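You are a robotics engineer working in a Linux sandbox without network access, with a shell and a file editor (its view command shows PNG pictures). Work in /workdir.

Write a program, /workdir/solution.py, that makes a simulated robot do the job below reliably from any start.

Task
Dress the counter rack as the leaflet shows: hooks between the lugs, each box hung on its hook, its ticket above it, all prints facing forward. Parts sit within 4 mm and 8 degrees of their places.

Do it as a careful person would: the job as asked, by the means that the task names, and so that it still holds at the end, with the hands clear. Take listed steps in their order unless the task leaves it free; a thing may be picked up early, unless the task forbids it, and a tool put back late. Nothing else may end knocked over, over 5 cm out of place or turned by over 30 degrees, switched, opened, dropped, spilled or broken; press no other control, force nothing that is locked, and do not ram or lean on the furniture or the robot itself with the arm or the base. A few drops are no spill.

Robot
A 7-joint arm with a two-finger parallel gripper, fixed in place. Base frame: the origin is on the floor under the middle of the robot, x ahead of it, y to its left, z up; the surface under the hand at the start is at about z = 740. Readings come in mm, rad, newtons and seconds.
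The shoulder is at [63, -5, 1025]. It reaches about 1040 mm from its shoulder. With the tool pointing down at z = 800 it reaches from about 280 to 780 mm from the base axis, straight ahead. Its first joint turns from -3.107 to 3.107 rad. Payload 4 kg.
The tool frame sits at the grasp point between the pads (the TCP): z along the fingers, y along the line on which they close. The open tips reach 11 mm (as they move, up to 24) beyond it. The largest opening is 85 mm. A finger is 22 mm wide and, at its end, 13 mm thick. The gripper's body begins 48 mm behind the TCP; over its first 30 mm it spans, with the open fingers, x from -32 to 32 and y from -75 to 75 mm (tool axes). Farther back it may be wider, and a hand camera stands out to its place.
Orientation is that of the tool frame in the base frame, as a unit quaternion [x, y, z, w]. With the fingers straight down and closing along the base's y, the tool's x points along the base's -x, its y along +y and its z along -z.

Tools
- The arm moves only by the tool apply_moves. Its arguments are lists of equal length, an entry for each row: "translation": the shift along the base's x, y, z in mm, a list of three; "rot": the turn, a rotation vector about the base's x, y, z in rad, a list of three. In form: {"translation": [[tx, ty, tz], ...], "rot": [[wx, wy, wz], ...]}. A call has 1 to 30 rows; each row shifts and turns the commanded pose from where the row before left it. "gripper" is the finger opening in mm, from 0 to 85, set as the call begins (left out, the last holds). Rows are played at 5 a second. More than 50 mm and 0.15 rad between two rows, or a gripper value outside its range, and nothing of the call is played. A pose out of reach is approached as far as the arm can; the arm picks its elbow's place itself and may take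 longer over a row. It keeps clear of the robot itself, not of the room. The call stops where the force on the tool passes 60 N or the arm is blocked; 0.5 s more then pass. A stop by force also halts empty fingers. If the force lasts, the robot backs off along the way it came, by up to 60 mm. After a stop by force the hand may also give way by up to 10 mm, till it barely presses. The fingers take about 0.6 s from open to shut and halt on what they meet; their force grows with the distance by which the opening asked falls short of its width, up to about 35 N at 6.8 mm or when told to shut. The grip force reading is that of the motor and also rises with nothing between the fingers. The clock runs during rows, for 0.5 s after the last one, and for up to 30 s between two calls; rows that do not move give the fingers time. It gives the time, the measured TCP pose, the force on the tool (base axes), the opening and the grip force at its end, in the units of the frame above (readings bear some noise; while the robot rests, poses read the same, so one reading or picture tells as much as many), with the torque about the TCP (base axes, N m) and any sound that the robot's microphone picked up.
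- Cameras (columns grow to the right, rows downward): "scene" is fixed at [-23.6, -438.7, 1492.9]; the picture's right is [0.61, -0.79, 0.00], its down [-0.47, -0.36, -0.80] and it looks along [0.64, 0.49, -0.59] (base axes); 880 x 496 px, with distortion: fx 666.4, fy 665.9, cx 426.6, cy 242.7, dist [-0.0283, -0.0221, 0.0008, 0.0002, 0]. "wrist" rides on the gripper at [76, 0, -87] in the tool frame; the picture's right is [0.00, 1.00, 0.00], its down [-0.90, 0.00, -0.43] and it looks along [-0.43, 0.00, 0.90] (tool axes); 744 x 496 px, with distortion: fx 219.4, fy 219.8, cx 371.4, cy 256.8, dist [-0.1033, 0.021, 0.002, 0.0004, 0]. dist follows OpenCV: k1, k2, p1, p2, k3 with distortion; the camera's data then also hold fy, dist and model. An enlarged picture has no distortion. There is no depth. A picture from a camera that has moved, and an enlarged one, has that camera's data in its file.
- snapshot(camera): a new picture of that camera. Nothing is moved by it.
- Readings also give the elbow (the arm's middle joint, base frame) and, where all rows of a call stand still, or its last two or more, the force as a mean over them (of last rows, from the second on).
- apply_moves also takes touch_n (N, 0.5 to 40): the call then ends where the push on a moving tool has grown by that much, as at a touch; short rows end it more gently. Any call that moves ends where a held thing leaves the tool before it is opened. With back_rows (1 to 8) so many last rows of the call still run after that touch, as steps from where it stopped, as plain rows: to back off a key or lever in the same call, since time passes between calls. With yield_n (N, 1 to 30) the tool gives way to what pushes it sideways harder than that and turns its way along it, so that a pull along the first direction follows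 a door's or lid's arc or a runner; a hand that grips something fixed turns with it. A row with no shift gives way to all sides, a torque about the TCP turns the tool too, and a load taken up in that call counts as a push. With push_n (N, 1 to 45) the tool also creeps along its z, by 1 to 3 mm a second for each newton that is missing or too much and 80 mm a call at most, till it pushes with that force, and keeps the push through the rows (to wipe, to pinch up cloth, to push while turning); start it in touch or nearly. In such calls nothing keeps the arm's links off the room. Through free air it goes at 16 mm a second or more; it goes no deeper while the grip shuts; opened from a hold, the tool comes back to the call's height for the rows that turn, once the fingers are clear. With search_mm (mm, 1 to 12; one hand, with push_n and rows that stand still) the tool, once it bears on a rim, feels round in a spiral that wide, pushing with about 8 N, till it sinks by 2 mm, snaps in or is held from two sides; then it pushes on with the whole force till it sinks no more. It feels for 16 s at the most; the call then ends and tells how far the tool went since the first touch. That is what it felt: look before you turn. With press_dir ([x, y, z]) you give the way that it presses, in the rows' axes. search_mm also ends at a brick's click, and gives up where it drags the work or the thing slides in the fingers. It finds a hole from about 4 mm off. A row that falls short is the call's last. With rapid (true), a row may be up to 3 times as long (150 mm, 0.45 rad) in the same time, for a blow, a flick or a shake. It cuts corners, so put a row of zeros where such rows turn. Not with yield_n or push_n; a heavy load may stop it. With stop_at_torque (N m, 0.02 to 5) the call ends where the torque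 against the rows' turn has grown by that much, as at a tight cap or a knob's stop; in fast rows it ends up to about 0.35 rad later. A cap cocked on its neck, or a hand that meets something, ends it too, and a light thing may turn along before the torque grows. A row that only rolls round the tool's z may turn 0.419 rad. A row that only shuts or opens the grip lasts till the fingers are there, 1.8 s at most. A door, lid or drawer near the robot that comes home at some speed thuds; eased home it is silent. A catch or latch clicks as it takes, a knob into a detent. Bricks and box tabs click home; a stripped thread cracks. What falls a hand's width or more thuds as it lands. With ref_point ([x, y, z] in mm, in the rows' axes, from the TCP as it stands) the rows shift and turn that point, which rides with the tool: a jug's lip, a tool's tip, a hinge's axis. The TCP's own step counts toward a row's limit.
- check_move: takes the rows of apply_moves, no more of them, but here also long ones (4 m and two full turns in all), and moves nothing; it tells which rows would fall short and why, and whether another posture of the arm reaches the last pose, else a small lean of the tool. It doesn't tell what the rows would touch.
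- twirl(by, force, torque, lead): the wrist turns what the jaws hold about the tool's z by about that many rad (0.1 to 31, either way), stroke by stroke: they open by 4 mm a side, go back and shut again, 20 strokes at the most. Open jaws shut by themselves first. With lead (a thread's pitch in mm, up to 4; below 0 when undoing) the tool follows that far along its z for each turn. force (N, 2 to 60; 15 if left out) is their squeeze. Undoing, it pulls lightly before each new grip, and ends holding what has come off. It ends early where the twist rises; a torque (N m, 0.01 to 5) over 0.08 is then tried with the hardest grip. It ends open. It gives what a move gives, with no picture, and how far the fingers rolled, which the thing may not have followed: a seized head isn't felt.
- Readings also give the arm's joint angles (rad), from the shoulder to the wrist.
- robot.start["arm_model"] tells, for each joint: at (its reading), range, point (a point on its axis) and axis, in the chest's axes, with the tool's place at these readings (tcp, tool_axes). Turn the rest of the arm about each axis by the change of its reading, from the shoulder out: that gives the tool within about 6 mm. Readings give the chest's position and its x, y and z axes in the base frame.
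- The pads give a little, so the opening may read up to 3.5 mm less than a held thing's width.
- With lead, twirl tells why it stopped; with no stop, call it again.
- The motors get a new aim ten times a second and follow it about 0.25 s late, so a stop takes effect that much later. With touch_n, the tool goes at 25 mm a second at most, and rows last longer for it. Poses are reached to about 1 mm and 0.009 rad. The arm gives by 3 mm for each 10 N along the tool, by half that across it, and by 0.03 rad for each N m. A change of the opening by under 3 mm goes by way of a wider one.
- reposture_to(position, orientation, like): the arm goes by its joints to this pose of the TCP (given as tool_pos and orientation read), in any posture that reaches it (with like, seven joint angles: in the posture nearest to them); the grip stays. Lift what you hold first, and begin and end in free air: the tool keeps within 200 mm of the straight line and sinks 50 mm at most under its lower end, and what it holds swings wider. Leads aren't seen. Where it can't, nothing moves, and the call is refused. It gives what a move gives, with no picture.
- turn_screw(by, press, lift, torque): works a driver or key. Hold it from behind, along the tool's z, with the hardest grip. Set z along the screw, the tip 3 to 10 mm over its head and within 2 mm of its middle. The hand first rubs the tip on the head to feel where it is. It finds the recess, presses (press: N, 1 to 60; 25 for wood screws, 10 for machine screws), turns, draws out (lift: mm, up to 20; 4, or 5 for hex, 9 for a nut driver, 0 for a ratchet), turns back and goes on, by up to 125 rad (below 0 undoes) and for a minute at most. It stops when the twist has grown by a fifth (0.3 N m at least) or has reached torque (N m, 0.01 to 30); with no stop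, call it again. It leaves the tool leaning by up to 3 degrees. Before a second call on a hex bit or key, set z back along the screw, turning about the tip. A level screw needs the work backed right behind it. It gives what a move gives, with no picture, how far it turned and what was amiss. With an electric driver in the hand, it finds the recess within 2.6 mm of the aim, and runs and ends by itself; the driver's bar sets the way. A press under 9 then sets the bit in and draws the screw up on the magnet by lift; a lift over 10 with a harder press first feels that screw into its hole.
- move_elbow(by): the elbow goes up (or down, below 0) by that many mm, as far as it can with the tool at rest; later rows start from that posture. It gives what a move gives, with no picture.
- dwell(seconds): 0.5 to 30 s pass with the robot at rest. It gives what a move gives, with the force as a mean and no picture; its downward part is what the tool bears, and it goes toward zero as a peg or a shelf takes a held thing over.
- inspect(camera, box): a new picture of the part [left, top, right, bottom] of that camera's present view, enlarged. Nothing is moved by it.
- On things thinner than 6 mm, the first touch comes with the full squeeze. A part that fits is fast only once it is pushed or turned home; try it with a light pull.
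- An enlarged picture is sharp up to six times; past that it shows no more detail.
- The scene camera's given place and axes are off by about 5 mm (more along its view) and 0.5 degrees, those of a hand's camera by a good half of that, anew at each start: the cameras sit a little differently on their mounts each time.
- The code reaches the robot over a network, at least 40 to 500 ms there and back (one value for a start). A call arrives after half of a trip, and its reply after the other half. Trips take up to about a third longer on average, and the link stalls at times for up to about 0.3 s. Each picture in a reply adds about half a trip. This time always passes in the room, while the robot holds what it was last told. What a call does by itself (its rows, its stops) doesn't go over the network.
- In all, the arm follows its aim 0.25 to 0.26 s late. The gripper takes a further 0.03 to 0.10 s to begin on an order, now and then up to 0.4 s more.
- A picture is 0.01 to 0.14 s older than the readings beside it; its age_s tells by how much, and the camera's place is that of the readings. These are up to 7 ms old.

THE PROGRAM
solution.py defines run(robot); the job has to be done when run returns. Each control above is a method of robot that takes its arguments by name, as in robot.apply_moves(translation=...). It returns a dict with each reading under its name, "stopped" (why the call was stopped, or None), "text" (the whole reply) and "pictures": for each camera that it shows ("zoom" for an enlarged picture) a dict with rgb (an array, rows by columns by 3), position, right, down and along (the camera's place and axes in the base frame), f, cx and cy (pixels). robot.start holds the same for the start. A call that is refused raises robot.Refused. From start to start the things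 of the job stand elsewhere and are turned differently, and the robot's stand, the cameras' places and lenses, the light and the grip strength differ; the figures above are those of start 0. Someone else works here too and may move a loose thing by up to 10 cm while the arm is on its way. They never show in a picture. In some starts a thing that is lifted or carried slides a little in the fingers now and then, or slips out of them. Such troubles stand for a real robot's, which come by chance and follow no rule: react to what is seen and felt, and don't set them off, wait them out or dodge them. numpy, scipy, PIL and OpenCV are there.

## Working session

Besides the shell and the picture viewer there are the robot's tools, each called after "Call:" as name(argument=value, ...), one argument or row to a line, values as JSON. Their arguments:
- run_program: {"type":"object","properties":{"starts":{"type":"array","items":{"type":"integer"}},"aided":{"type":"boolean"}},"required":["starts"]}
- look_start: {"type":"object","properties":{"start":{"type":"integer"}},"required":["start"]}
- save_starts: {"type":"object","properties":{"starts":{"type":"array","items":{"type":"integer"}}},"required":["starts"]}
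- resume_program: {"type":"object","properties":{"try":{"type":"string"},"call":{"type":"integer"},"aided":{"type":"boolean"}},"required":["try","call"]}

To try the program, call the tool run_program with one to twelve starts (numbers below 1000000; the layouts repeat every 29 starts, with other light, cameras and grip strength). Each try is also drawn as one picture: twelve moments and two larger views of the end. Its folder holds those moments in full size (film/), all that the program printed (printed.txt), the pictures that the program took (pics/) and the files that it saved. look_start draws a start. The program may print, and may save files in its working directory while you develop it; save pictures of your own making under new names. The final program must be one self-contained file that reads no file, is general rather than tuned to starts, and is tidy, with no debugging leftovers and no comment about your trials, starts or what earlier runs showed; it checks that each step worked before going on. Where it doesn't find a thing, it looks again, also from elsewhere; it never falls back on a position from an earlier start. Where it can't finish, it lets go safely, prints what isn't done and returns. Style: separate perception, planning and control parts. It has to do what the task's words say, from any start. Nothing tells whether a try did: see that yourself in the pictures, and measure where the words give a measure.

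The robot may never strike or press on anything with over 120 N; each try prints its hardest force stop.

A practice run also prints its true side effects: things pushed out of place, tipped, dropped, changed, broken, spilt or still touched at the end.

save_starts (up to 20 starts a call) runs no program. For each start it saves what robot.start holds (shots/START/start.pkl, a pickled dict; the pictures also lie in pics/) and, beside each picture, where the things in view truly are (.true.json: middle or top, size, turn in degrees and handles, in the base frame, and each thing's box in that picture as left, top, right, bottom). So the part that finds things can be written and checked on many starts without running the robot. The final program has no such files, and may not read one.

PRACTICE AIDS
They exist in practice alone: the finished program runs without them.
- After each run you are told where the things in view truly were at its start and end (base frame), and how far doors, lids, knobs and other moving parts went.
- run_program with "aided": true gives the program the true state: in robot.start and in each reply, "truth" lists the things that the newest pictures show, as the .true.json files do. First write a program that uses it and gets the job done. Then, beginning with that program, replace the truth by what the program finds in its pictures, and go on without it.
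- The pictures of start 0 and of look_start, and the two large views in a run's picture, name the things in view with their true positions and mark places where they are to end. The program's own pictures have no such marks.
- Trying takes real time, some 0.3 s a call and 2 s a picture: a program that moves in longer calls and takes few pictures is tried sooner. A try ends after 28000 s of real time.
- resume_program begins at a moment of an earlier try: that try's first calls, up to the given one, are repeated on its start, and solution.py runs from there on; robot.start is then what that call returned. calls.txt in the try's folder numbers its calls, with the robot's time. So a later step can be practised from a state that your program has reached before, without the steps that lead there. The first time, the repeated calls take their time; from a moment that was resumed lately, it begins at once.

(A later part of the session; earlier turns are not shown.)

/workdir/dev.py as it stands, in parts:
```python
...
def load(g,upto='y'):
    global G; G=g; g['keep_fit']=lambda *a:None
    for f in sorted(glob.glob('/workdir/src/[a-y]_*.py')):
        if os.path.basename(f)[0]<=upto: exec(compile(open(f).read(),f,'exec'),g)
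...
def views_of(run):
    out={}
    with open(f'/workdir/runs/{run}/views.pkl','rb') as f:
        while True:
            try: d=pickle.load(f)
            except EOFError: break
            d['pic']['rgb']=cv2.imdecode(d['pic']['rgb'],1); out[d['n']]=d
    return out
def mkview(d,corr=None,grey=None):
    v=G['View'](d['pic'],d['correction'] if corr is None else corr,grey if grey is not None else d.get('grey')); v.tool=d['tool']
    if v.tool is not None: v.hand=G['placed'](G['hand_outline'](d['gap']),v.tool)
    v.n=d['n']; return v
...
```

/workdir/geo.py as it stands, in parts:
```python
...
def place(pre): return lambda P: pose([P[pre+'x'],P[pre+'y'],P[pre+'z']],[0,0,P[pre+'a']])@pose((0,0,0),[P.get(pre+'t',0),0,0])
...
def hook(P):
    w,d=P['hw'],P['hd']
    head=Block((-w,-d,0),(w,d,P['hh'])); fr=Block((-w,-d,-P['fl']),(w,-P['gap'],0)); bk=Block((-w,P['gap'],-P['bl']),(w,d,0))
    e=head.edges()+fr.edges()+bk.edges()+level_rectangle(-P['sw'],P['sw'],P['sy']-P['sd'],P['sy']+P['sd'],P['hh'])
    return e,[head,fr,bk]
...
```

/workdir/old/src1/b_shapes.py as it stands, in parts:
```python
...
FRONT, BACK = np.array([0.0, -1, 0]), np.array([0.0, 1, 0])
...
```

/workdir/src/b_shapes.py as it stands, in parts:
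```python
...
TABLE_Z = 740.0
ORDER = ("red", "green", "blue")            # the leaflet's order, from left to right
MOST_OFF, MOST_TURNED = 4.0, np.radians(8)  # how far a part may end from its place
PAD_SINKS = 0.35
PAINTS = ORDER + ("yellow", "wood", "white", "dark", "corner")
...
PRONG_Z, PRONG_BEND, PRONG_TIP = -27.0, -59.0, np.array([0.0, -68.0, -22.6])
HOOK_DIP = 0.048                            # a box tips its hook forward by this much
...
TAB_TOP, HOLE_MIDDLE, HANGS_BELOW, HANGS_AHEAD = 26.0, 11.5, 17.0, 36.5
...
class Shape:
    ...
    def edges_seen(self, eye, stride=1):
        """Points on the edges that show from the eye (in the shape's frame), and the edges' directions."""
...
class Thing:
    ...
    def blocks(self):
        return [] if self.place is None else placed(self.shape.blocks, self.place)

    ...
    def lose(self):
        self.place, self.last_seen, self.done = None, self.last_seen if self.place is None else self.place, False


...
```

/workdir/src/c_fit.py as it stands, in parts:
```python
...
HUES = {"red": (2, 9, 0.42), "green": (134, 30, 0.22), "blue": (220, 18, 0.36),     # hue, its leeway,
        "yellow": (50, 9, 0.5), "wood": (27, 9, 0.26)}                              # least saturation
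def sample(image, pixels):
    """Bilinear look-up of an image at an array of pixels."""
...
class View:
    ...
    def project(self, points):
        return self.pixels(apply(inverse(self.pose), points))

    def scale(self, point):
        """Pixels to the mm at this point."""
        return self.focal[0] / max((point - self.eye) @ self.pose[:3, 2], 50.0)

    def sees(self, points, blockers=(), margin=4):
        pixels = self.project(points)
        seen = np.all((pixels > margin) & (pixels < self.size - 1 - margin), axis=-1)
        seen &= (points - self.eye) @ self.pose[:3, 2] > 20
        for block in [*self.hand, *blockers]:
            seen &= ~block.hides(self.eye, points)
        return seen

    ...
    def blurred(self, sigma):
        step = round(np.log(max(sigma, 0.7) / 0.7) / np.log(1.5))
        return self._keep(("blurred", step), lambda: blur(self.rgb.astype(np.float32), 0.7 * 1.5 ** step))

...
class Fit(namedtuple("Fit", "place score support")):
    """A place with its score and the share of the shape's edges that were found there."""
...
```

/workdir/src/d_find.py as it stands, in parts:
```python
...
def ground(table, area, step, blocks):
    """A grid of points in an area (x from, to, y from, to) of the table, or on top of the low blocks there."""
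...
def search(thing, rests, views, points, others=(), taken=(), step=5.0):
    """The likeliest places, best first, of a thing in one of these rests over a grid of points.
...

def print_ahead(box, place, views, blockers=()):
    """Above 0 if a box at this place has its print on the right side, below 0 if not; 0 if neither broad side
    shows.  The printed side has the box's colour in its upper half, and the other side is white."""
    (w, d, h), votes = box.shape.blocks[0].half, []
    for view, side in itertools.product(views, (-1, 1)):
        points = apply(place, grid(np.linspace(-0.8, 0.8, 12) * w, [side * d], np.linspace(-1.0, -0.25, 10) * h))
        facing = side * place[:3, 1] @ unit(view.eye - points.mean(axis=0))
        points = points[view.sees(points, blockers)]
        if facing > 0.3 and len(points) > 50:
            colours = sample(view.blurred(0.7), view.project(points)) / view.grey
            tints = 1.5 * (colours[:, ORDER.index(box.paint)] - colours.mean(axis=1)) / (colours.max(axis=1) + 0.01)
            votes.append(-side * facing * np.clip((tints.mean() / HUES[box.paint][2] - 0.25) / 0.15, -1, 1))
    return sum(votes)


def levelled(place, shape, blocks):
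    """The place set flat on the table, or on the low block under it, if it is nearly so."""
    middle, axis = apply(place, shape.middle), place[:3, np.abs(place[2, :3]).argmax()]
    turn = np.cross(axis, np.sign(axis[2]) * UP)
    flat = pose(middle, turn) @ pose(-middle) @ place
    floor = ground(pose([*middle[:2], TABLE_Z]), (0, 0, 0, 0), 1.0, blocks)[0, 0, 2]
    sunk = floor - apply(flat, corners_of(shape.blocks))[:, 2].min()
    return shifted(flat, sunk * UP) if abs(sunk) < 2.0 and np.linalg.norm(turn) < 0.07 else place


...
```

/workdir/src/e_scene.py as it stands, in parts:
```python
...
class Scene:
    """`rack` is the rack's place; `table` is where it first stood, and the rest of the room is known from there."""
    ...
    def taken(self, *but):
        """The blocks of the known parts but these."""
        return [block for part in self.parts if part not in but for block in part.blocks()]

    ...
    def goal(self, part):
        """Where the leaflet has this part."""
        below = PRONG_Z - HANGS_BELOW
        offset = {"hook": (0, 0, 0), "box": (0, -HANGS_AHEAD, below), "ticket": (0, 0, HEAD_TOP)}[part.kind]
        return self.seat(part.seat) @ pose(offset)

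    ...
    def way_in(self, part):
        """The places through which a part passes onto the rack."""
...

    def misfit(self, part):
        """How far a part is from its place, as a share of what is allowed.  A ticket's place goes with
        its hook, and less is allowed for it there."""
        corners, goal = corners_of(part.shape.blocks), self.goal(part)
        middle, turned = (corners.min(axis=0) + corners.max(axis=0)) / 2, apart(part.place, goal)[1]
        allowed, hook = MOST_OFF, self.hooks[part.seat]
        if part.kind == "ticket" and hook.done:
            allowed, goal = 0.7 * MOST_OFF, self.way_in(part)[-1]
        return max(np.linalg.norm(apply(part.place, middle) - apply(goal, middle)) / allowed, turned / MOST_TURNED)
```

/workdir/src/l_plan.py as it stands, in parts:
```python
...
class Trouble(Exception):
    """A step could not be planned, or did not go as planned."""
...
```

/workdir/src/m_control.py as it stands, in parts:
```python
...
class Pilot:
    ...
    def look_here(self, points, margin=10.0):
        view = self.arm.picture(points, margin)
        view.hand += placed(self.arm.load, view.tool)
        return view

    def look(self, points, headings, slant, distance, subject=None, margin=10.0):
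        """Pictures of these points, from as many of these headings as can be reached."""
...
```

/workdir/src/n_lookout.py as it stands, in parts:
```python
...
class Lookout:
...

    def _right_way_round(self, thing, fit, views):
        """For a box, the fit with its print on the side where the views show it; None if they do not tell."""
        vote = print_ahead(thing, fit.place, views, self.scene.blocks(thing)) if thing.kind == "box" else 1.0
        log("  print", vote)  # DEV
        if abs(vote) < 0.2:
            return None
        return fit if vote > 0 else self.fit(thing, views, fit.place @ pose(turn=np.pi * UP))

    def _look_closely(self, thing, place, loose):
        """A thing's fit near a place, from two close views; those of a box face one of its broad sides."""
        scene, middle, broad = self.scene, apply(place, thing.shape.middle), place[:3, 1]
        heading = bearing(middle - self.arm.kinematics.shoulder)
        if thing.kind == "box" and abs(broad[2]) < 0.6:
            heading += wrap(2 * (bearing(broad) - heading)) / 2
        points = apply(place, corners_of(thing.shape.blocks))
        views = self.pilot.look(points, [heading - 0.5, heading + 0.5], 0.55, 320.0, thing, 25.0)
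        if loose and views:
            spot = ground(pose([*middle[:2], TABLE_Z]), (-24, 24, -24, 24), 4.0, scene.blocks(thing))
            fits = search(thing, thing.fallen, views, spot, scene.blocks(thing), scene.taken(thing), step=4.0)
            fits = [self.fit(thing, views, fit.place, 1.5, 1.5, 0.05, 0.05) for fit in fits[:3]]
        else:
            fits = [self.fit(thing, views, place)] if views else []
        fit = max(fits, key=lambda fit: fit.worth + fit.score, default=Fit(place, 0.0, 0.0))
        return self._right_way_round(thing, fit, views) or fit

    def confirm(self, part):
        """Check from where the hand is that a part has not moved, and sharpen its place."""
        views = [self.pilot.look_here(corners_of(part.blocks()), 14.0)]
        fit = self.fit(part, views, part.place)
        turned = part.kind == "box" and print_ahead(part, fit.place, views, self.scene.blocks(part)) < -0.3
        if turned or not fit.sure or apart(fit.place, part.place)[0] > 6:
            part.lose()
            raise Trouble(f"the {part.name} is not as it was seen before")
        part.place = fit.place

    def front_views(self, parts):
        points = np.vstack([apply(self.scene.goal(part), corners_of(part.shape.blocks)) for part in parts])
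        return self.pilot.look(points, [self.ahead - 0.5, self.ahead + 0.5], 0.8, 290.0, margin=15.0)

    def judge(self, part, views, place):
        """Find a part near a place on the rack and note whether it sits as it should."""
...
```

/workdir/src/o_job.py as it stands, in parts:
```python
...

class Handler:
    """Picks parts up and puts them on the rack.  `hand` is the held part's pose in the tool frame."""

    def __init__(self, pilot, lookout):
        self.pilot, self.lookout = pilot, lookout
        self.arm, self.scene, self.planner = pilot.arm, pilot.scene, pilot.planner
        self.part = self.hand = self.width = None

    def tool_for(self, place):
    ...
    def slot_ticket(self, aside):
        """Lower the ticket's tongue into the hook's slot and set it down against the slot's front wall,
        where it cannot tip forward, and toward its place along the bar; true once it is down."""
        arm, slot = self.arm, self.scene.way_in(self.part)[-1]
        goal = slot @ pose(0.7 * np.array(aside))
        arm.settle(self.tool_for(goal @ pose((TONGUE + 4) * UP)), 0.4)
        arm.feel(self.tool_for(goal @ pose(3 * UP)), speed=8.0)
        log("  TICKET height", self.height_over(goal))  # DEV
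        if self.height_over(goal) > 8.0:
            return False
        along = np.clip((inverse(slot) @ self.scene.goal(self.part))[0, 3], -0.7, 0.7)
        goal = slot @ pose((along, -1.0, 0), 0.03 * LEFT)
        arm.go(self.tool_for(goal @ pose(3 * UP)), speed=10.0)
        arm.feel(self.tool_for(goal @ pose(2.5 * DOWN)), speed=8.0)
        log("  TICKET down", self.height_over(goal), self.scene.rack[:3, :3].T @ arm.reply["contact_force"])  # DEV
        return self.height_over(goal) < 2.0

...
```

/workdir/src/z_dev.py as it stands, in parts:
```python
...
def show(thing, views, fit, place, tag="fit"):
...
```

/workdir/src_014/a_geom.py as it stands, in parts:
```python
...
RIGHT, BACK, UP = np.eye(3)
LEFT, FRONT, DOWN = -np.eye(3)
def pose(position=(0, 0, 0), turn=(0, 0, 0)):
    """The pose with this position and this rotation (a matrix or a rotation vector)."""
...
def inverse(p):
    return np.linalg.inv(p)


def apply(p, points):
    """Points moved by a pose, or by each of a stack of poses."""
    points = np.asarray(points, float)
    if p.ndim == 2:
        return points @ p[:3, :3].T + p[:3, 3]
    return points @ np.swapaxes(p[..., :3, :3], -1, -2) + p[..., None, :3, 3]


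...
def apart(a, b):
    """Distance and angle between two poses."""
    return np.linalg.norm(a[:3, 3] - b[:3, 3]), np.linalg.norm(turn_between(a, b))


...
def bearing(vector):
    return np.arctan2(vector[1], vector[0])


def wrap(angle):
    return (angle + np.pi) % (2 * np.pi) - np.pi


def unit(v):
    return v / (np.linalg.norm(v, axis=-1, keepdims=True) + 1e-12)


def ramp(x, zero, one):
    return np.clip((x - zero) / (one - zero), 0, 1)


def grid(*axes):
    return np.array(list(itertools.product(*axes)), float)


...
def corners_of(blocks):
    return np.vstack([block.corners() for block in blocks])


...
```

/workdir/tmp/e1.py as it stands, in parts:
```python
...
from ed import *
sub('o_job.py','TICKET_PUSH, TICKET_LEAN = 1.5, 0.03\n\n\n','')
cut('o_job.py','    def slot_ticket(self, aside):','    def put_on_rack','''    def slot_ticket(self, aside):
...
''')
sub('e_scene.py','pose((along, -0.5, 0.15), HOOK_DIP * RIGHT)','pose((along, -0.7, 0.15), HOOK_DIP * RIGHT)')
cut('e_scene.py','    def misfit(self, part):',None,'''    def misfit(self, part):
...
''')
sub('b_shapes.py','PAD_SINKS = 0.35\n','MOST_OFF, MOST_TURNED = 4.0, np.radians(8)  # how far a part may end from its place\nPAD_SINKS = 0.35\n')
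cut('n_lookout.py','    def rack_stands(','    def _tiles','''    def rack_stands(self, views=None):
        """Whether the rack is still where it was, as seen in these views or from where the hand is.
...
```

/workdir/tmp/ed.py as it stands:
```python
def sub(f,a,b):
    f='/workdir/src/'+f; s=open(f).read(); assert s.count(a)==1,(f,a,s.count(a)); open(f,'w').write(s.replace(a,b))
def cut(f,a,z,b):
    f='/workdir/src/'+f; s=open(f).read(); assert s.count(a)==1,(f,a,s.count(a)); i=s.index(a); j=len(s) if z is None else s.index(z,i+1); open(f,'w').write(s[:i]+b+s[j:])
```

```bash
cd /workdir; grep -v "^      " runs/020_start0/log.txt | cut -c1-190 | grep -n "" | sed -n 1,150p
```

```text
1:RACK [0.77, 0.37, 0.25, 0.23]
2:CALIB [[0.0035525774680168483, 0.999993689576756, 0.0, 691.557724988545], [-0.999993689576756, 0.0035525774680168487, 0.0, 45.01319988471937], [0.0, 0.0, 0.9999999999999999, 740.026127096413
3:  RACK again 0.95 0.97 [-0. -0. -0.] [-0.  -0.  -0.1] TRUE err fit [-0.   0.1  0. ] kept [0.1 0.1 0. ]
4:SEEK red box False [(0.92, '[241. -73.  88.] yaw 43 down [-0. -0. -1.]'), (0.85, '[241. -73.  88.] yaw -137 down [ 0.    0.01 -1.  ]'), (0.45, '[231. -83.  88.] yaw 49 down [ 0.02 -0.   -1. 
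5:    fit red box pics [4, 5, 6] score 0.86 sup 0.98 moved [-0.1  0.1 -0.1] [-0.2  0.2  0.2] TRUE err [0.1 1.4 0. ] tilt 0/0
6:  print 0.3344233048961658
7:SEEK green box False [(0.83, '[ -72. -169.   80.] yaw 133 down [-0.01 -0.02 -1.  ]'), (0.79, '[ -71. -169.   80.] yaw -47 down [ 0. -0. -1.]'), (0.41, '[307.  98.  80.] yaw -18 down [-0.01  
8:    fit green box pics [5, 6, 7, 8] score 0.77 sup 0.92 moved [ 0.   0.3 -0.3] [-1.   0.7 -0.7] TRUE err [0.3 0.1 0. ] tilt 0/0
9:  print 0.4568845055222285
10:SEEK blue box False [(0.98, '[  95. -244.   62.] yaw 170 down [ 0.  0. -1.]'), (0.98, '[  95. -244.   62.] yaw -9 down [-0.01 -0.   -1.  ]'), (0.32, '[277.  12.  62.] yaw -24 down [ 0.   -0.
11:    fit blue box pics [4, 5, 6, 7] score 0.92 sup 0.96 moved [-0.2  0.2  0. ] [ 0.1 -0.3 -0.1] TRUE err [ 0.9 -0.2  0. ] tilt 0/0
12:  print 0
13:    fit blue box pics [9, 10] score 0.70 sup 0.73 moved [-0.  -0.5  0. ] [ 0.1 -0.3 -0.4] TRUE err [0.9 0.5 0. ] tilt 0/0
14:  print 0
15:SEEK hook holder False [(0.72, '[-273.  -77.   -0.] yaw 4 down [ 0.    0.01 -1.  ]'), (0.55, '[-272. -104.    0.] yaw -176 down [-0.01 -0.02 -1.  ]')]
16:    fit hook holder pics [6, 7, 8] score 0.68 sup 0.89 moved [-0.4 -0.1  0. ] [ 0.4 -0.  -0.2] TRUE err [-0.4  0.8  0. ] tilt 0/0
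17:  print 1.0
18:SEEK ticket holder False [(0.6, '[287.  41.  -0.] yaw -25 down [ 0.01  0.   -1.  ]'), (0.58, '[287.  41.   0.] yaw 155 down [-0. -0. -1.]')]
19:    fit ticket holder pics [4, 5, 6] score 0.54 sup 0.97 moved [ 0.3 -1.3  0.1] [ 0.1 -0.8  0.1] TRUE err [0.2 1.1 0. ] tilt 0/0
20:  print 1.0
21:SEEK red ticket False [(0.76, '[287.  40.  19.] yaw -24 down [ 0.  0. -1.]'), (0.49, '[287.  41.  19.] yaw 156 down [-0.   -0.01 -1.  ]'), (0.34, '[289.  54.  19.] yaw -176 down [ 0.    0.01
22:    fit red ticket pics [4, 5, 6, 11] score 0.76 sup 0.95 moved [-0.1 -0.4  0.1] [-0.9 -0.1 -0.3] TRUE err [ 0.5 -0.2  0.1] tilt 1/3
23:  print 1.0
24:SEEK green ticket False [(0.64, '[300.  70.  19.] yaw -24 down [-0.   -0.01 -1.  ]'), (0.4, '[300.  72.  19.] yaw 155 down [-0.    0.01 -1.  ]'), (0.2, '[311.  83.  19.] yaw 120 down [-0.01 
25:    fit green ticket pics [4, 5, 6, 11] score 0.65 sup 0.93 moved [ 0.   0.7 -0.1] [ 2.2  0.3 -0.1] TRUE err [-0.   0.1  0. ] tilt 3/3
26:  print 1.0
27:SEEK blue ticket False [(0.74, '[271.   5.  19.] yaw -23 down [ 0.   -0.03 -1.  ]'), (0.45, '[271.   7.  19.] yaw 155 down [ 0.    0.02 -1.  ]'), (0.35, '[286.  39.  19.] yaw 156 down [-0.02
28:    fit blue ticket pics [4, 5, 6, 11] score 0.77 sup 0.95 moved [-0.4  0.4  0.1] [ 0.9  0.1 -1.1] TRUE err [-0.4 -0.6  0.3] tilt 2/3
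29:  print 1.0
30:SEEK left hook False [(0.71, '[-327.  -81.   56.] yaw 4 down [ 0.01 -0.01 -1.  ]'), (0.69, '[-220.  -74.   56.] yaw 4 down [ 0.01 -0.01 -1.  ]'), (0.67, '[-273.  -78.   56.] yaw 4 down [ 0. 
31:    fit left hook pics [7, 8] score 0.67 sup 0.98 moved [ 0.1 -0.3  0.3] [-0.   0.1  0.1] TRUE err [ 0.3 -0.2  0.5] tilt 1/1
32:  print 1.0
33:SEEK middle hook False [(0.69, '[-220.  -74.   56.] yaw 4 down [ 0.01 -0.01 -1.  ]'), (0.67, '[-273.  -78.   56.] yaw 4 down [ 0. -0. -1.]'), (0.6, '[-220.  -75.   56.] yaw -177 down [ 0. -0
34:    fit middle hook pics [6, 7, 8] score 0.64 sup 0.96 moved [ 0.2 -0.5  0.1] [ 0.  -0.1 -0.2] TRUE err [-0.  -0.2  0.3] tilt 1/1
35:  print 1.0
36:SEEK right hook False [(0.67, '[-273.  -78.   56.] yaw 4 down [ 0. -0. -1.]'), (0.55, '[-274.  -78.   56.] yaw -176 down [ 0.   -0.01 -1.  ]'), (0.38, '[-273.  -82.   56.] yaw 154 down [-0. 
37:    fit right hook pics [6, 7, 8] score 0.62 sup 0.96 moved [ 0.1 -0.2  0.1] [ 0.4 -0.   0.3] TRUE err [0.1 0.3 0.3] tilt 1/1
38:  print 1.0
39:PART middle hook [-219.  -74.   56.] yaw 4 down [ 0.   -0.01 -1.  ] y+0+ tip [  0.   0. -14.] 
40:    fit middle hook pics [12] score 0.76 sup 0.95 moved [-0.  -0.3 -0.2] [-0.2 -0.  -0.4] TRUE err [-0.3 -0.6  0.2] tilt 1/1
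41:    fit middle hook pics [13] score 0.61 sup 0.98 moved [-0.3  0.1 -0.1] [-0.2  0.1  0.3] TRUE err [-0.5 -0.5  0.2] tilt 1/1
42:    held middle hook pics [14] score 0.63 sup 0.91 moved [ 0.1 -0.4  0.1] [-0.  -0.1 -0. ] TRUE err [-0.4  0.1 -0.1] tilt 1/0
43:  RACK again 0.88 0.99 [ 0.1 -0.3 -0. ] [ 0. -0.  0.] TRUE err fit [ 0.2 -0.2  0. ] kept [0.  0.1 0. ]
44:    held middle hook pics [16] score 0.67 sup 0.92 moved [-0.  -0.3  0.1] [0.1 0.3 0.1] TRUE err [-0.4  0.1 -0.4] tilt 0/0
45:  HOOK height -0.5309913703881257 True
46:    fit middle hook pics [17] score 0.72 sup 0.97 moved [ 0.1 -0.1  0.1] [-0.4  0.4  0.3] TRUE err [-0.2 -0.7  0.6] tilt 1/0
47:  print 1.0
48:  JUDGE middle hook 0.72 misfit 0.15 [-0.5 -0.3 -0.5] [-0.2  0.5  0.5]
49:PART right hook [-273.  -78.   56.] yaw 4 down [ 0.   -0.01 -1.  ] y+0+ tip [  0.   0. -14.] 
50:    fit right hook pics [18] score 0.74 sup 0.92 moved [-0.5 -0.2 -0.3] [-0.1  0.2 -0. ] TRUE err [-0.5  0.1  0.1] tilt 1/1
51:    fit right hook pics [19] score 0.57 sup 0.94 moved [ 0.  -0.1 -0.3] [-0.2  0.3 -0. ] TRUE err [-0.5 -0.  -0.1] tilt 1/1
52:    held right hook pics [20] score 0.64 sup 0.94 moved [ 0.  -0.2 -0.3] [-0.2 -0.5  0. ] TRUE err [-0.8  0.3 -0.5] tilt 1/1
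53:  RACK again 0.85 1.00 [-0.  -0.3  0.2] [ 0. -0.  0.] TRUE err fit [ 0.1 -0.4  0.2] kept [ 0.1 -0.   0. ]
54:    held right hook pics [22] score 0.65 sup 0.88 moved [ 0.8 -0.2  0.6] [ 0.1 -0.4  0. ] TRUE err [0.  0.9 0.2] tilt 0/0
55:  HOOK height -0.4321898250214904 True
56:    fit right hook pics [23] score 0.74 sup 0.97 moved [-0.5  0.  -0.3] [-0.5  0.6  0.5] TRUE err [ 0.  -0.6  0.4] tilt 1/0
57:  print 1.0
58:  JUDGE right hook 0.74 misfit 0.18 [-0.3 -0.4 -0.8] [-0.3  0.7  0.5]
59:PART left hook [-327.  -81.   56.] yaw 4 down [ 0.01 -0.01 -1.  ] y-11- tip [ -2.7   0.  -13.7] 
60:    fit left hook pics [24] score 0.83 sup 0.96 moved [ 1.   0.7 -0.5] [-0.  -0.4 -0.3] TRUE err [ 1.1  0.6 -0. ] tilt 1/1
61:    fit left hook pics [25] score 0.64 sup 0.92 moved [ 0.2  0.1 -0.3] [ 0.3 -0.3  0.4] TRUE err [ 1.5  0.8 -0.5] tilt 1/1
62:    held left hook pics [26] score 0.60 sup 0.93 moved [-0.7  0.3  0.2] [-0.4 -0.   0.1] TRUE err [ 1.1  1.1 -0.5] tilt 1/1
63:  RACK again 0.75 0.98 [ 0.2  0.7 -0. ] [ 0.  0. -0.] TRUE err fit [0.3 0.5 0. ] kept [ 0.1 -0.1  0. ]
64:    held left hook pics [28] score 0.77 sup 0.94 moved [ 0.1  0.4 -0.1] [-0.3 -0.  -0. ] TRUE err [ 1.8  1.  -0.5] tilt 0/0
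65:  HOOK height -0.9910681825464902 True
66:    fit left hook pics [29] score 0.86 sup 0.97 moved [ 0.   1.  -0.3] [-0.4 -0.1 -0. ] TRUE err [ 0.5  0.5 -0. ] tilt 0/0
67:  print 1.0
68:  JUDGE left hook 0.86 misfit 0.37 [ 0.3  1.1 -1.3] [-0.5 -0.  -0.1]
69:PART blue box [  95. -243.   62.] yaw 170 down [ 0. -0. -1.] x+23+ tip [  0.    3.8 -31.2] 
70:    fit blue box pics [30] score 0.92 sup 0.98 moved [ 0.9 -0.9  0. ] [-0.  -0.   0.6] TRUE err [0.2 1.6 0. ] tilt 0/0
71:    fit blue box pics [31] score 0.58 sup 0.83 moved [-0.5 -0.3 -0. ] [0.  0.  0.2] TRUE err [0.7 1.8 0. ] tilt 0/0
72:    held blue box pics [32] score 0.57 sup 0.79 moved [ 0.3 -0.1 -0.1] [-0.2  0.1 -0.2] TRUE err [0.4 2.1 0.3] tilt 0/1
73:    held blue box pics [32] score 0.58 sup 0.79 moved [ 0.4 -0.1 -0.1] [-0.2  0.2 -0.2] TRUE err [0.4 2.1 0.3] tilt 0/1
74:  RACK again 0.82 0.96 [ 0.2 -0.4 -0. ] [-0. -0.  0.] TRUE err fit [ 0.3 -0.3 -0. ] kept [0.1 0.1 0. ]
75:    held blue box pics [34] score 0.61 sup 0.86 moved [ 0.2  0.2 -0.8] [ 0.3  0.2 -0.1] TRUE err [ 0.6 -1.  -1. ] tilt 1/1
76:    fit right hook pics [34] score 0.65 sup 0.92 moved [0.9 0.7 0.2] [ 0.3 -0.3  0.3] TRUE err [1.1 0.1 0.4] tilt 0/0
77:    fit blue box pics [35] score 0.88 sup 0.94 moved [ 0.   0.9 -0.6] [-1.2 -0.3 -0.2] TRUE err [ 0.6 -1.  -1.2] tilt 1/1
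78:  print 0
79:  JUDGE blue box 0.88 misfit 0.95 [ 1.2 -1.9 -2.8] [-1.3 -0.5 -0. ]
80:    fit blue box pics [36, 37] score 0.62 sup 0.78 moved [-0.1  1.8 -0.6] [-0.7 -0.6 -0.4] TRUE err [ 0.5 -0.  -1.2] tilt 1/1
81:    fit blue box pics [36, 37] score 0.62 sup 0.79 moved [-0.1  1.8 -0.6] [-0.6 -0.7 -0.4] TRUE err [ 0.5 -0.  -1.2] tilt 1/1
82:  print -0.9923975476806886
83:    fit blue box pics [36, 37] score 0.71 sup 0.79 moved [-0. -0. -0.] [ 0. -0. -0.] TRUE err [ 0.6  0.  -1.2] tilt 1/1
84:  JUDGE blue box 0.62 misfit 22.46 [ 1.1 -1.  -2.8] [ -1.3   1.1 179.7]
85:PART green box [ -72. -169.   80.] yaw 132 down [-0. -0. -1.] x+23+ tip [  0.    3.8 -31.2] 
86:    fit green box pics [38] score 0.95 sup 0.98 moved [ 0.6 -2.1  0. ] [-0. -0.  0.] TRUE err [1.5 2.  0. ] tilt 0/0
87:    fit green box pics [39] score 0.67 sup 0.87 moved [-0.4  0.8 -0. ] [0. 0. 0.] TRUE err [1.2 1.2 0. ] tilt 0/0
88:    held green box pics [40] score 0.65 sup 0.88 moved [ 0.1  0.2 -1.5] [ 0.5 -0.1  0.4] TRUE err [ 1.2  1.5 -1. ] tilt 1/0
89:  RACK again 0.86 0.98 [ 0.2 -0.3  0. ] [ 0. -0.  0.] TRUE err fit [ 0.4 -0.4  0. ] kept [ 0.2 -0.   0. ]
90:    held green box pics [42] score 0.78 sup 0.92 moved [0.1 0.4 0.3] [ 0.1 -0.1  0.1] TRUE err [ 0.8 -0.4 -0.3] tilt 0/0
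91:    fit middle hook pics [42] score 0.67 sup 0.92 moved [ 0.8  0.5 -0. ] [ 0.5 -0.1 -0.3] TRUE err [0.5 0.9 0.3] tilt 1/0
92:    fit green box pics [43] score 0.88 sup 0.93 moved [ 0.3  0.7 -0.9] [-1.7 -0.3  0.1] TRUE err [ 1.1 -1.1 -1.3] tilt 2/1
93:  print 0
94:  JUDGE green box 0.88 misfit 0.89 [ 0.7 -1.2 -2.9] [-1.6 -0.2 -0.2]
95:PART blue box [ 91. -37. 139.] yaw 180 down [ 0.01 -0.01 -1.  ] x-11- tip [ -0.   -2.  -31.8] REST [ 300. -200.   62.] yaw 90 down [-0. -0. -1.]
96:    fit blue box pics [44] score 0.74 sup 0.74 moved [0.  1.3 0.4] [-0.8 -0.2  0.3] TRUE err [ 0.4 -1.  -0.8] tilt 1/1
97:    fit blue box pics [45] score 0.00 sup 0.00 moved [0. 0. 0.] [0. 0. 0.] TRUE err [ 0.4 -1.  -0.8] tilt 1/1
98:TROUBLE the blue box is not as it was seen before
99:    fit blue box pics [46, 47] score 0.64 sup 0.80 moved [ 0.8 -0.6 -3.3] [-0.6 -0.8 -0.4] TRUE err [ 0.4  0.4 -1.8] tilt 1/1
100:  print -0.9945808210527456
101:    fit blue box pics [46, 47] score 0.71 sup 0.81 moved [-0.   0.  -0.1] [-0.1 -0.  -0.1] TRUE err [ 0.4  0.4 -1.8] tilt 1/1
102:  JUDGE blue box 0.64 misfit 22.43 [ 0.8 -0.6 -3.4] [ -1.2   0.8 179.5]
103:  RACK again 0.96 0.96 [-0.2 -0.1  0. ] [-0.  -0.  -0.1] TRUE err fit [ 0.  -0.2  0. ] kept [ 0.3 -0.1  0. ]
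104:    fit red box pics [50, 51, 52] score 0.86 sup 0.98 moved [-0.3 -0.2 -0. ] [-0.   0.  -0.1] TRUE err [0.1 1.1 0. ] tilt 0/0
105:    fit blue box pics [49, 50, 51, 52] score 0.67 sup 0.90 moved [0.6 0.5 0.8] [-0.3 -0.1 -0. ] TRUE err [-0.2 -0.  -1. ] tilt 1/1
106:    fit hook holder pics [48, 49, 50] score 0.93 sup 0.99 moved [-0.  1. -0.] [ 0.   0.  -0.3] TRUE err [0.5 0.7 0. ] tilt 0/0
107:    fit ticket holder pics [50, 51, 52] score 0.82 sup 0.99 moved [-0.  -0.3  0.3] [-0.3  0.4 -0.1] TRUE err [0.1 0.9 0.3] tilt 1/0
108:    fit red ticket pics [50, 51, 52, 53] score 0.78 sup 0.97 moved [-0.  -0.8  0.1] [-1.2 -0.   0.1] TRUE err [ 0.2 -0.7  0.2] tilt 2/3
109:    fit green ticket pics [50, 51, 52, 53] score 0.66 sup 0.96 moved [ 0.   0.1 -0.1] [ 0.5 -0.1  0.1] TRUE err [-0.   0.2 -0.1] tilt 3/3
110:    fit blue ticket pics [50, 51, 52, 53] score 0.79 sup 0.98 moved [ 0.1  0.1 -0. ] [ 0.2 -0.1  0.2] TRUE err [-0.4 -0.6  0.3] tilt 3/3
111:PART red box [241. -73.  88.] yaw 43 down [-0. -0. -1.] x+23+ tip [  0.    3.8 -31.2] 
112:    fit red box pics [54] score 0.97 sup 0.88 moved [ 0.4 -1.2  0. ] [-0.   0.  -0.7] TRUE err [1.2 0.5 0. ] tilt 0/0
113:    fit red box pics [55] score 0.81 sup 0.88 moved [-0.  -0.2 -0. ] [ 0. -0. -0.] TRUE err [1.3 0.3 0. ] tilt 0/0
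114:    held red box pics [56] score 0.81 sup 0.85 moved [ 0.1  0.1 -1.4] [ 0.5 -0.5 -0. ] TRUE err [ 1.2 -0.7 -0.6] tilt 1/0
115:  RACK again 0.81 0.95 [0.2 0.3 0. ] [-0.  -0.  -0.1] TRUE err fit [0.3 0.1 0. ] kept [ 0.2 -0.2  0. ]
116:    held red box pics [58] score 0.84 sup 0.86 moved [0.  0.5 0.1] [ 0.1 -0.4  0. ] TRUE err [ 0.2 -0.4 -1.2] tilt 0/1
117:    fit left hook pics [58] score 0.68 sup 0.98 moved [-0.6 -0.6  0.3] [0.7 0.4 0.2] TRUE err [-0.1  0.  -0.1] tilt 0/0
118:    fit red box pics [59] score 0.91 sup 0.95 moved [0.5 1.1 0.1] [-1.6 -0.1 -0.1] TRUE err [ 0.4 -0.1 -0.9] tilt 2/1
119:  print 0
120:  JUDGE red box 0.91 misfit 0.63 [-0.1 -0.  -2.4] [-1.5 -0.5 -0.1]
121:PART blue box [ 90. -38. 139.] yaw 180 down [ 0.01 -0.   -1.  ] x-11- tip [ -0.   -2.  -31.8] REST [ 300. -200.   62.] yaw 90 down [-0. -0. -1.]
122:    fit blue box pics [60] score 0.77 sup 0.74 moved [-0.8  1.2  0.4] [1.1 0.1 0.6] TRUE err [ 0.6 -1.6 -0.6] tilt 1/1
123:    fit blue box pics [61] score 0.00 sup 0.00 moved [0. 0. 0.] [0. 0. 0.] TRUE err [ 0.6 -1.6 -0.6] tilt 1/1
124:TROUBLE the blue box is not as it was seen before
125:    fit blue box pics [62, 63] score 0.64 sup 0.79 moved [ 0.8 -0.7 -3.1] [-0.6 -0.7 -0.3] TRUE err [ 0.3  0.3 -1.6] tilt 1/1
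126:  print -0.991706521357875
127:    fit blue box pics [62, 63] score 0.72 sup 0.80 moved [ 0.  -0.  -0.1] [-0.  0. -0.] TRUE err [ 0.3  0.3 -1.6] tilt 1/1
128:  JUDGE blue box 0.64 misfit 22.45 [ 0.8 -0.7 -3.2] [ -1.1   0.8 179.6]
129:  RACK again 0.96 0.98 [-0.1  0.  -0. ] [-0. -0. -0.] TRUE err fit [ 0.1 -0.   0. ] kept [ 0.3 -0.1  0. ]
130:    fit blue box pics [65, 66, 67, 68] score 0.70 sup 0.93 moved [0.4 0.2 0.6] [-0.4 -0.2  0.1] TRUE err [-0.1  0.2 -1. ] tilt 1/1
131:    fit hook holder pics [64, 65, 66] score 0.94 sup 0.99 moved [ 0.  -0.1  0. ] [ 0. -0. -0.] TRUE err [0.5 0.7 0. ] tilt 0/0
132:    fit ticket holder pics [66, 67, 68] score 0.87 sup 0.99 moved [-0.1  0.3  0. ] [ 0.1 -0.1  0.1] TRUE err [0.1 1.2 0.3] tilt 0/0
133:    fit red ticket pics [66, 67, 68, 69] score 0.77 sup 0.95 moved [0.3 0.  0.1] [-0.2 -0.2 -0.1] TRUE err [ 0.4 -0.7  0.3] tilt 3/3
134:    fit green ticket pics [66, 67, 68, 69] score 0.65 sup 0.96 moved [ 0.2  0.3 -0.1] [ 0.1 -0.1 -0.1] TRUE err [ 0.3  0.3 -0.2] tilt 3/3
135:    fit blue ticket pics [66, 67, 68, 69] score 0.78 sup 0.96 moved [0.2 0.1 0.1] [ 0.1 -0.1 -0.3] TRUE err [-0.1 -0.6  0.4] tilt 3/3
136:PART blue box [ 90. -37. 139.] yaw 180 down [ 0.01 -0.   -1.  ] x-11- tip [ -0.   -2.  -31.8] REST [ 300. -200.   62.] yaw 90 down [-0. -0. -1.]
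137:    fit blue box pics [70] score 0.77 sup 0.75 moved [-0.6  1.5  0.5] [1.1 0.2 0.4] TRUE err [ 0.5 -1.7 -0.6] tilt 2/1
138:    fit blue box pics [71] score 0.00 sup 0.00 moved [0. 0. 0.] [ 0.  0. -0.] TRUE err [ 0.5 -1.7 -0.6] tilt 2/1
139:TROUBLE the blue box is not as it was seen before
140:    fit blue box pics [72, 73] score 0.64 sup 0.81 moved [ 0.7 -0.8 -2.8] [-0.2 -0.8 -0.5] TRUE err [ 0.2  0.3 -1.3] tilt 1/1
141:  print -0.9845197107409998
142:    fit blue box pics [72, 73] score 0.72 sup 0.79 moved [-0.   0.  -0.1] [-0.  0.  0.] TRUE err [ 0.3  0.3 -1.4] tilt 1/1
143:  JUDGE blue box 0.64 misfit 22.44 [ 0.8 -0.8 -2.9] [ -1.3   0.3 179.5]
144:  RACK again 0.97 0.97 [-0.1  0.1 -0. ] [-0. -0. -0.] TRUE err fit [ 0.1  0.  -0. ] kept [ 0.2 -0.1  0. ]
145:    fit blue box pics [75, 76, 77, 78] score 0.69 sup 0.93 moved [0.4 0.3 0.5] [-0.1 -0.4  0.3] TRUE err [-0.3  0.  -0.8] tilt 0/1
146:    fit hook holder pics [74, 75, 76] score 0.94 sup 0.99 moved [-0.1  0.1  0. ] [ 0. -0.  0.] TRUE err [0.4 0.8 0. ] tilt 0/0
147:    fit ticket holder pics [76, 77, 78] score 0.86 sup 0.99 moved [ 0.2  0.  -0.1] [ 0.  -0.  -0.1] TRUE err [0.3 1.1 0.2] tilt 0/0
148:    fit red ticket pics [76, 77, 78, 79] score 0.76 sup 0.95 moved [-0.2  0.  -0. ] [0.  0.1 0.1] TRUE err [ 0.3 -0.6  0.3] tilt 2/3
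149:    fit green ticket pics [76, 77, 78, 79] score 0.66 sup 0.94 moved [-0.2  0.1 -0.2] [-0.1  0.2  0.2] TRUE err [ 0.2  0.5 -0.4] tilt 3/3
150:    fit blue ticket pics [76, 77, 78, 79] score 0.78 sup 0.96 moved [-0.1 -0.  -0.1] [-0.1 -0.   0. ] TRUE err [-0.3 -0.5  0.3] tilt 3/3
```

```bash
cd /workdir && cat tmp/ov.py; python3 tmp/ov.py 020_start0 3 520 "[5,9,10,30,44,45]"; grep -v "^      " runs/020_start5/log.txt | grep -E "JUDGE|TROUBLE|PART|END|print|TICKET" | cut -c1-150 | grep -v "print 1.0"
```

```text
import sys; sys.path.insert(0,'/workdir')
from dev import *
load(globals(),'e')
run=sys.argv[1]; V=views_of(run); S=Scene(); F=[]
with open(f'runs/{run}/fits.pkl','rb') as f:
    while True:
        try: F.append(pickle.load(f))
        except EOFError: break
ims=[]
for n in eval(sys.argv[4]):
    v=mkview(V[n]); img=None
    for f in F:
        if n in f['pics']: img=draw(v,[t for t in S.things if t.name==f['name']][0].shape,f['place'],img)
    img=v.rgb[:,:,::-1].copy() if img is None else img
    cv2.putText(img,str(n),(5,30),0,1,(0,255,255),2); ims.append(img)
mont(ims,int(sys.argv[2]),'tmp/m.jpg',int(sys.argv[3]))
  print 0.4621782124140152
  print 1.2980961466444616
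  print 0
  print 0.4072718574337751
PART middle hook [-287.  -89.   56.] yaw 30 down [ 0.01 -0.   -1.  ] y+0+ tip [  0.   0. -14.] 
  JUDGE middle hook 0.75 misfit 0.16 [ 0.2  0.1 -0.6] [-0.2  0.1  0.2]
PART left hook [-334. -115.   56.] yaw 29 down [ 0.   -0.01 -1.  ] y+0+ tip [  0.   0. -14.] 
  JUDGE left hook 0.71 misfit 0.49 [-0.8  0.1 -2.1] [-0.5 -0.1  0.3]
PART right hook [-240.  -63.   56.] yaw 30 down [ 0.   -0.01 -1.  ] y+0- tip [  0.   0. -14.] 
  JUDGE right hook 0.79 misfit 0.29 [-0.   0.6 -1.1] [-0.2 -0.5  0. ]
PART green box [  -7. -202.   80.] yaw -105 down [ 0. -0. -1.] x+23+ tip [  0.    3.8 -31.2] 
  print 0
  JUDGE green box 0.84 misfit 0.89 [ 1.4 -1.8 -2.3] [-1.4  0.3 -0.2]
PART blue box [  86. -173.   62.] yaw 22 down [-0.  0. -1.] x+23+ tip [  0.    3.8 -31.2] 
  print 0
  JUDGE blue box 0.86 misfit 0.82 [-0.2 -1.4 -2.6] [-1.8 -0.4 -0.3]
PART red box [ 257. -114.   88.] yaw -107 down [ 0. -0. -1.] x+23+ tip [  0.    3.8 -31.2] 
  print 0
  JUDGE red box 0.87 misfit 0.67 [ 1.3  0.1 -2.1] [-1.7 -0.4 -0.3]
PART blue ticket [282.  -7.  19.] yaw 1 down [-0.   -0.04 -1.  ] x+23+ tip [0.  4.2 9.8] 
  TICKET height 2.418156040703966
  TICKET down 0.7017049513232863 [-0.39  1.7   0.9 ]
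  JUDGE blue ticket 0.80 misfit 0.46 [ 0.1 -3.3  0. ] [1.8 0.8 0.3]
PART red ticket [280.  31.  19.] yaw 2 down [-0.01  0.02 -1.  ] x+23+ tip [0.  4.2 9.8] 
  TICKET height 3.085012181428546
  TICKET down 0.6480941273559253 [-0.8  1.   1.2]
  JUDGE red ticket 0.82 misfit 0.32 [ 1.  -2.7 -0.2] [ 2.4  0.5 -0.8]
PART green ticket [278.  65.  18.] yaw 2 down [ 0.   -0.05 -1.  ] x+23+ tip [0.  4.2 9.8] 
  TICKET height 4.229264068860289
  TICKET down 0.5325799826661388 [-0.29  1.8   3.5 ]
  JUDGE green ticket 0.80 misfit 0.32 [ 1.5 -3.  -0. ] [2.4 0.2 0.2]
  JUDGE left hook 0.50 misfit 0.62 [ 0.8  0.2 -0.6] [3.1 0.2 0.1]
  print 0.8397327356447637
  JUDGE red box 0.76 misfit 0.75 [ 0.8  1.5 -2.3] [ 0.1 -0.3 -1.4]
  JUDGE red ticket 0.81 misfit 0.48 [ 1.1 -1.  -0.5] [ 3.5 -0.6 -1.3]
  JUDGE middle hook 0.47 misfit 0.62 [ 1.1 -0.4 -0.5] [3.1 0.3 0.4]
  print 0.9819386019860812
  JUDGE green box 0.73 misfit 0.68 [ 1.1 -0.5 -2.4] [-0.1 -0.2 -0.6]
  JUDGE green ticket 0.75 misfit 0.40 [ 1.7 -2.6 -1.1] [ 0.8 -0.8 -0.4]
  JUDGE right hook 0.47 misfit 0.55 [-0.4 -0.4 -0.6] [ 2.9 -0.2  0.1]
  print 0.8536936430479563
  JUDGE blue box 0.78 misfit 0.68 [-0.4 -0.2 -2.7] [-0.2 -0.1 -0.5]
  JUDGE blue ticket 0.84 misfit 0.35 [ 0.1 -2.1 -0.7] [ 2.8 -0.2 -0.1]
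END 720.1 real 766 []
```

View /workdir/tmp/m.jpg

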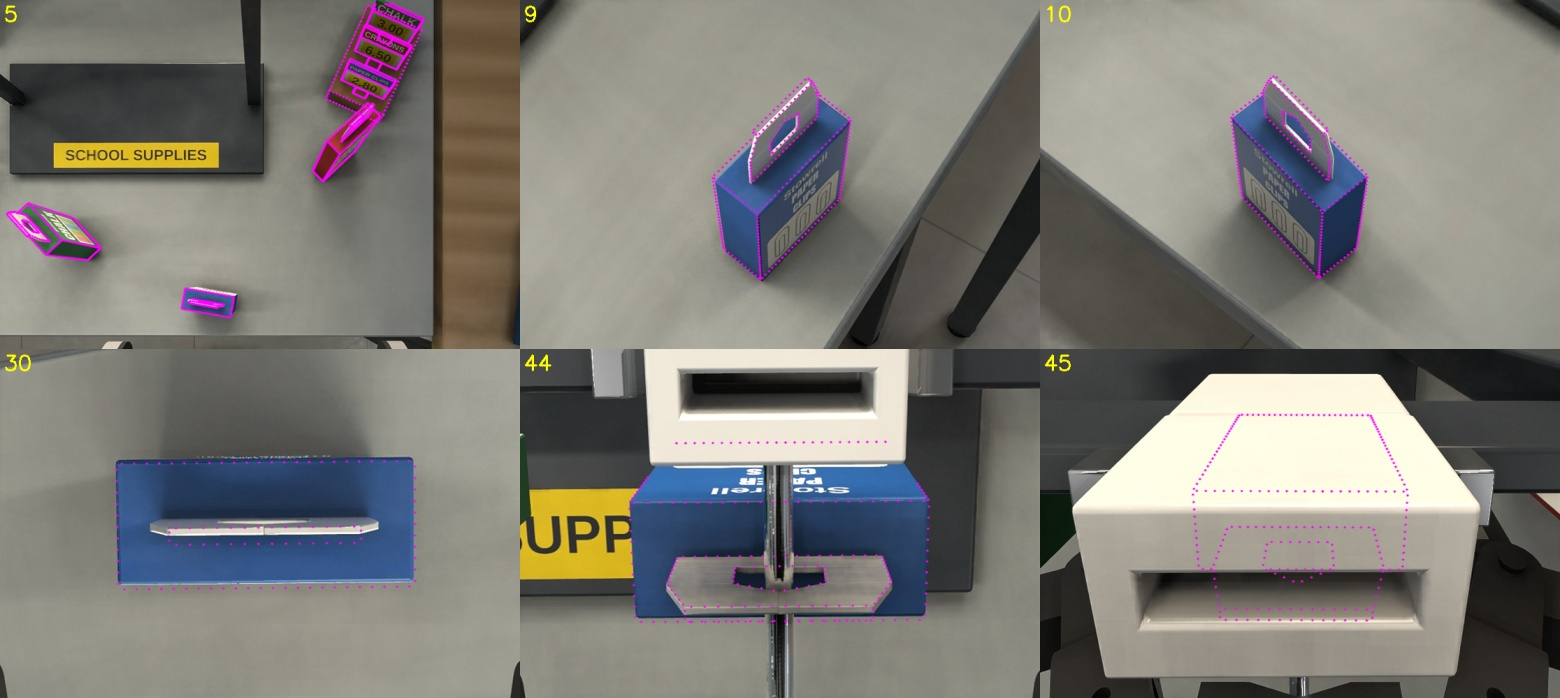

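```bash
cd /workdir && cat > tmp/e2.py <<'EOF'
import sys; sys.path.insert(0,'/workdir/tmp')
from ed import *
cut('d_find.py','def print_ahead(','def levelled','''def print_ahead(box, place, views, blockers=()):
    """Above 0 if a box at this place has its print on the right side, below 0 if not, by 1 for each view that
    shows it plainly.  The printed side has the box's colour in its upper half, and the other side is white."""
    (w, d, h), votes = box.shape.blocks[0].half, []
    for view, side in itertools.product(views, (-1, 1)):
        points = apply(place, grid(np.linspace(-0.8, 0.8, 12) * w, [side * d], np.linspace(-1.0, -0.3, 10) * h))
        middle = points.mean(axis=0)
        facing = side * place[:3, 1] @ unit(view.eye - middle)
        plain = ramp(facing, 0.1, 0.25) * ramp(facing * h * view.scale(middle), 4, 10)
        points = points[view.sees(points, blockers)]
        if plain > 0 and len(points) > 50:
            colours = sample(view.blurred(0.7), view.project(points)) / view.grey
            tints = 1.5 * (colours[:, ORDER.index(box.paint)] - colours.mean(axis=1)) / (colours.max(axis=1) + 0.01)
            votes.append(-side * plain * np.clip((tints.mean() / HUES[box.paint][2] - 0.25) / 0.15, -1, 1))
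            log("   tint", box.name, view.n, side, round(facing, 2), round(plain, 2), round(tints.mean() / HUES[box.paint][2], 2))  # DEV
    return sum(votes)


''')
sub('b_shapes.py','MOST_OFF, MOST_TURNED = 4.0, np.radians(8)  # how far a part may end from its place\n',
 'MOST_OFF, MOST_TURNED = {"hook": 4.0, "box": 3.2, "ticket": 3.2}, np.radians(8)\n')
sub('e_scene.py','below = PRONG_Z - HANGS_BELOW\n','below = PRONG_Z - HANGS_BELOW - HOOK_DIP * HANGS_AHEAD\n')
cut('e_scene.py','    def misfit(self, part):',None,'''    def misfit(self, part):
        """How far a part is from its place, as a share of what is allowed.  A ticket's place goes with its hook."""
        corners, goal = corners_of(part.shape.blocks), self.goal(part)
        middle, turned = (corners.min(axis=0) + corners.max(axis=0)) / 2, apart(part.place, goal)[1]
        if part.kind == "ticket" and self.hooks[part.seat].done:
            goal = self.way_in(part)[-1] @ pose(1.5 * BACK)
        off = np.linalg.norm(apply(part.place, middle) - apply(goal, middle))
        return max(off / MOST_OFF[part.kind], turned / MOST_TURNED)
''')
cut('n_lookout.py','    def _right_way_round(','    def front_views','''    def _right_way_round(self, thing, fit, views):
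        """For a box, the fit with its print on the side where the views show it; None if they do not tell."""
        vote = print_ahead(thing, fit.place, views, self.scene.blocks(thing)) if thing.kind == "box" else 1.0
        if abs(vote) < 0.6:
            return None
        return fit if vote > 0 else self.fit(thing, views, fit.place @ pose(turn=np.pi * UP))

    def _look_closely(self, thing, place, loose):
        """A thing's fit near a place, from two close views, and from more if a box's print does not show."""
        scene, middle, broad = self.scene, apply(place, thing.shape.middle), place[:3, 1]
        heading = bearing(middle - self.arm.kinematics.shoulder)
        if thing.kind == "box" and abs(broad[2]) < 0.6:
            heading += wrap(2 * (bearing(broad) - heading)) / 2
        points = apply(place, corners_of(thing.shape.blocks))
        views = self.pilot.look(points, [heading - 0.5, heading + 0.5], 0.55, 320.0, thing, 25.0)
        if loose and views:
            spot = ground(pose([*middle[:2], TABLE_Z]), (-24, 24, -24, 24), 4.0, scene.blocks(thing))
            fits = search(thing, thing.fallen, views, spot, scene.blocks(thing), scene.taken(thing), step=4.0)
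            fits = [self.fit(thing, views, fit.place, 1.5, 1.5, 0.05, 0.05) for fit in fits[:3]]
        else:
            fits = [self.fit(thing, views, place)] if views else []
        fit = max(fits, key=lambda fit: fit.worth + fit.score, default=Fit(place, 0.0, 0.0))
        for turned in (0, np.pi):
            if fit.sure and self._right_way_round(thing, fit, views) is None:
                views += self.pilot.look(points, [bearing(fit.place[:3, 1]) + turned], 0.8, 290.0, thing, 25.0)
        return self._right_way_round(thing, fit, views) or fit

    def confirm(self, part):
        """Check from where the hand is that a part has not moved, and sharpen its place.
        A view in which the part is hidden tells nothing."""
        view, others = self.pilot.look_here(corners_of(part.blocks()), 14.0), self.scene.blocks(part)
        edges = apply(part.place, part.shape.edges_seen(apply(inverse(part.place), view.eye))[0])
        if view.sees(edges, others).mean() < 0.25:
            return
        fit = self.fit(part, [view], part.place)
        if not fit.sure or apart(fit.place, part.place)[0] > 6:
            part.lose()
            raise Trouble(f"the {part.name} is not as it was seen before")
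        part.place = fit.place
        if part.kind == "box" and print_ahead(part, fit.place, [view], others) < -0.6:
            part.place = fit.place @ pose(turn=np.pi * UP)
            raise Trouble(f"the {part.name} has its print on the other side")

''')
sub('o_job.py','goal = slot @ pose((along, -1.0, 0), 0.03 * LEFT)','goal = slot @ pose((along, TICKET_BACK, 0), TICKET_LEAN * LEFT)')
sub('o_job.py','class Handler:','TICKET_BACK, TICKET_LEAN = 0.4, 0.125\n\n\nclass Handler:')
EOF
python3 tmp/e2.py && cat > tmp/t1.py <<'EOF'
import sys; sys.path.insert(0,'/workdir')
from dev import *
load(globals(),'e')
log=print
for run in sys.argv[1:]:
    V=views_of(run); S=Scene(); F=[]
    with open(f'runs/{run}/fits.pkl','rb') as f:
        while True:
            try: F.append(pickle.load(f))
            except EOFError: break
    for f in F:
        if 'box' in f['name'] and max(f['pics'])<62:
            b=[t for t in S.boxes if t.name==f['name']][0]
            print(f['tag'],f['name'],f['pics'],round(print_ahead(b,f['place'],[mkview(V[n]) for n in f['pics']]),2))
EOF
python3 tmp/t1.py 020_start0 020_start5 | cut -c1-60 | paste - - - | column -t -s$'\t' | head -60
```

```text
bash: column: command not found
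```

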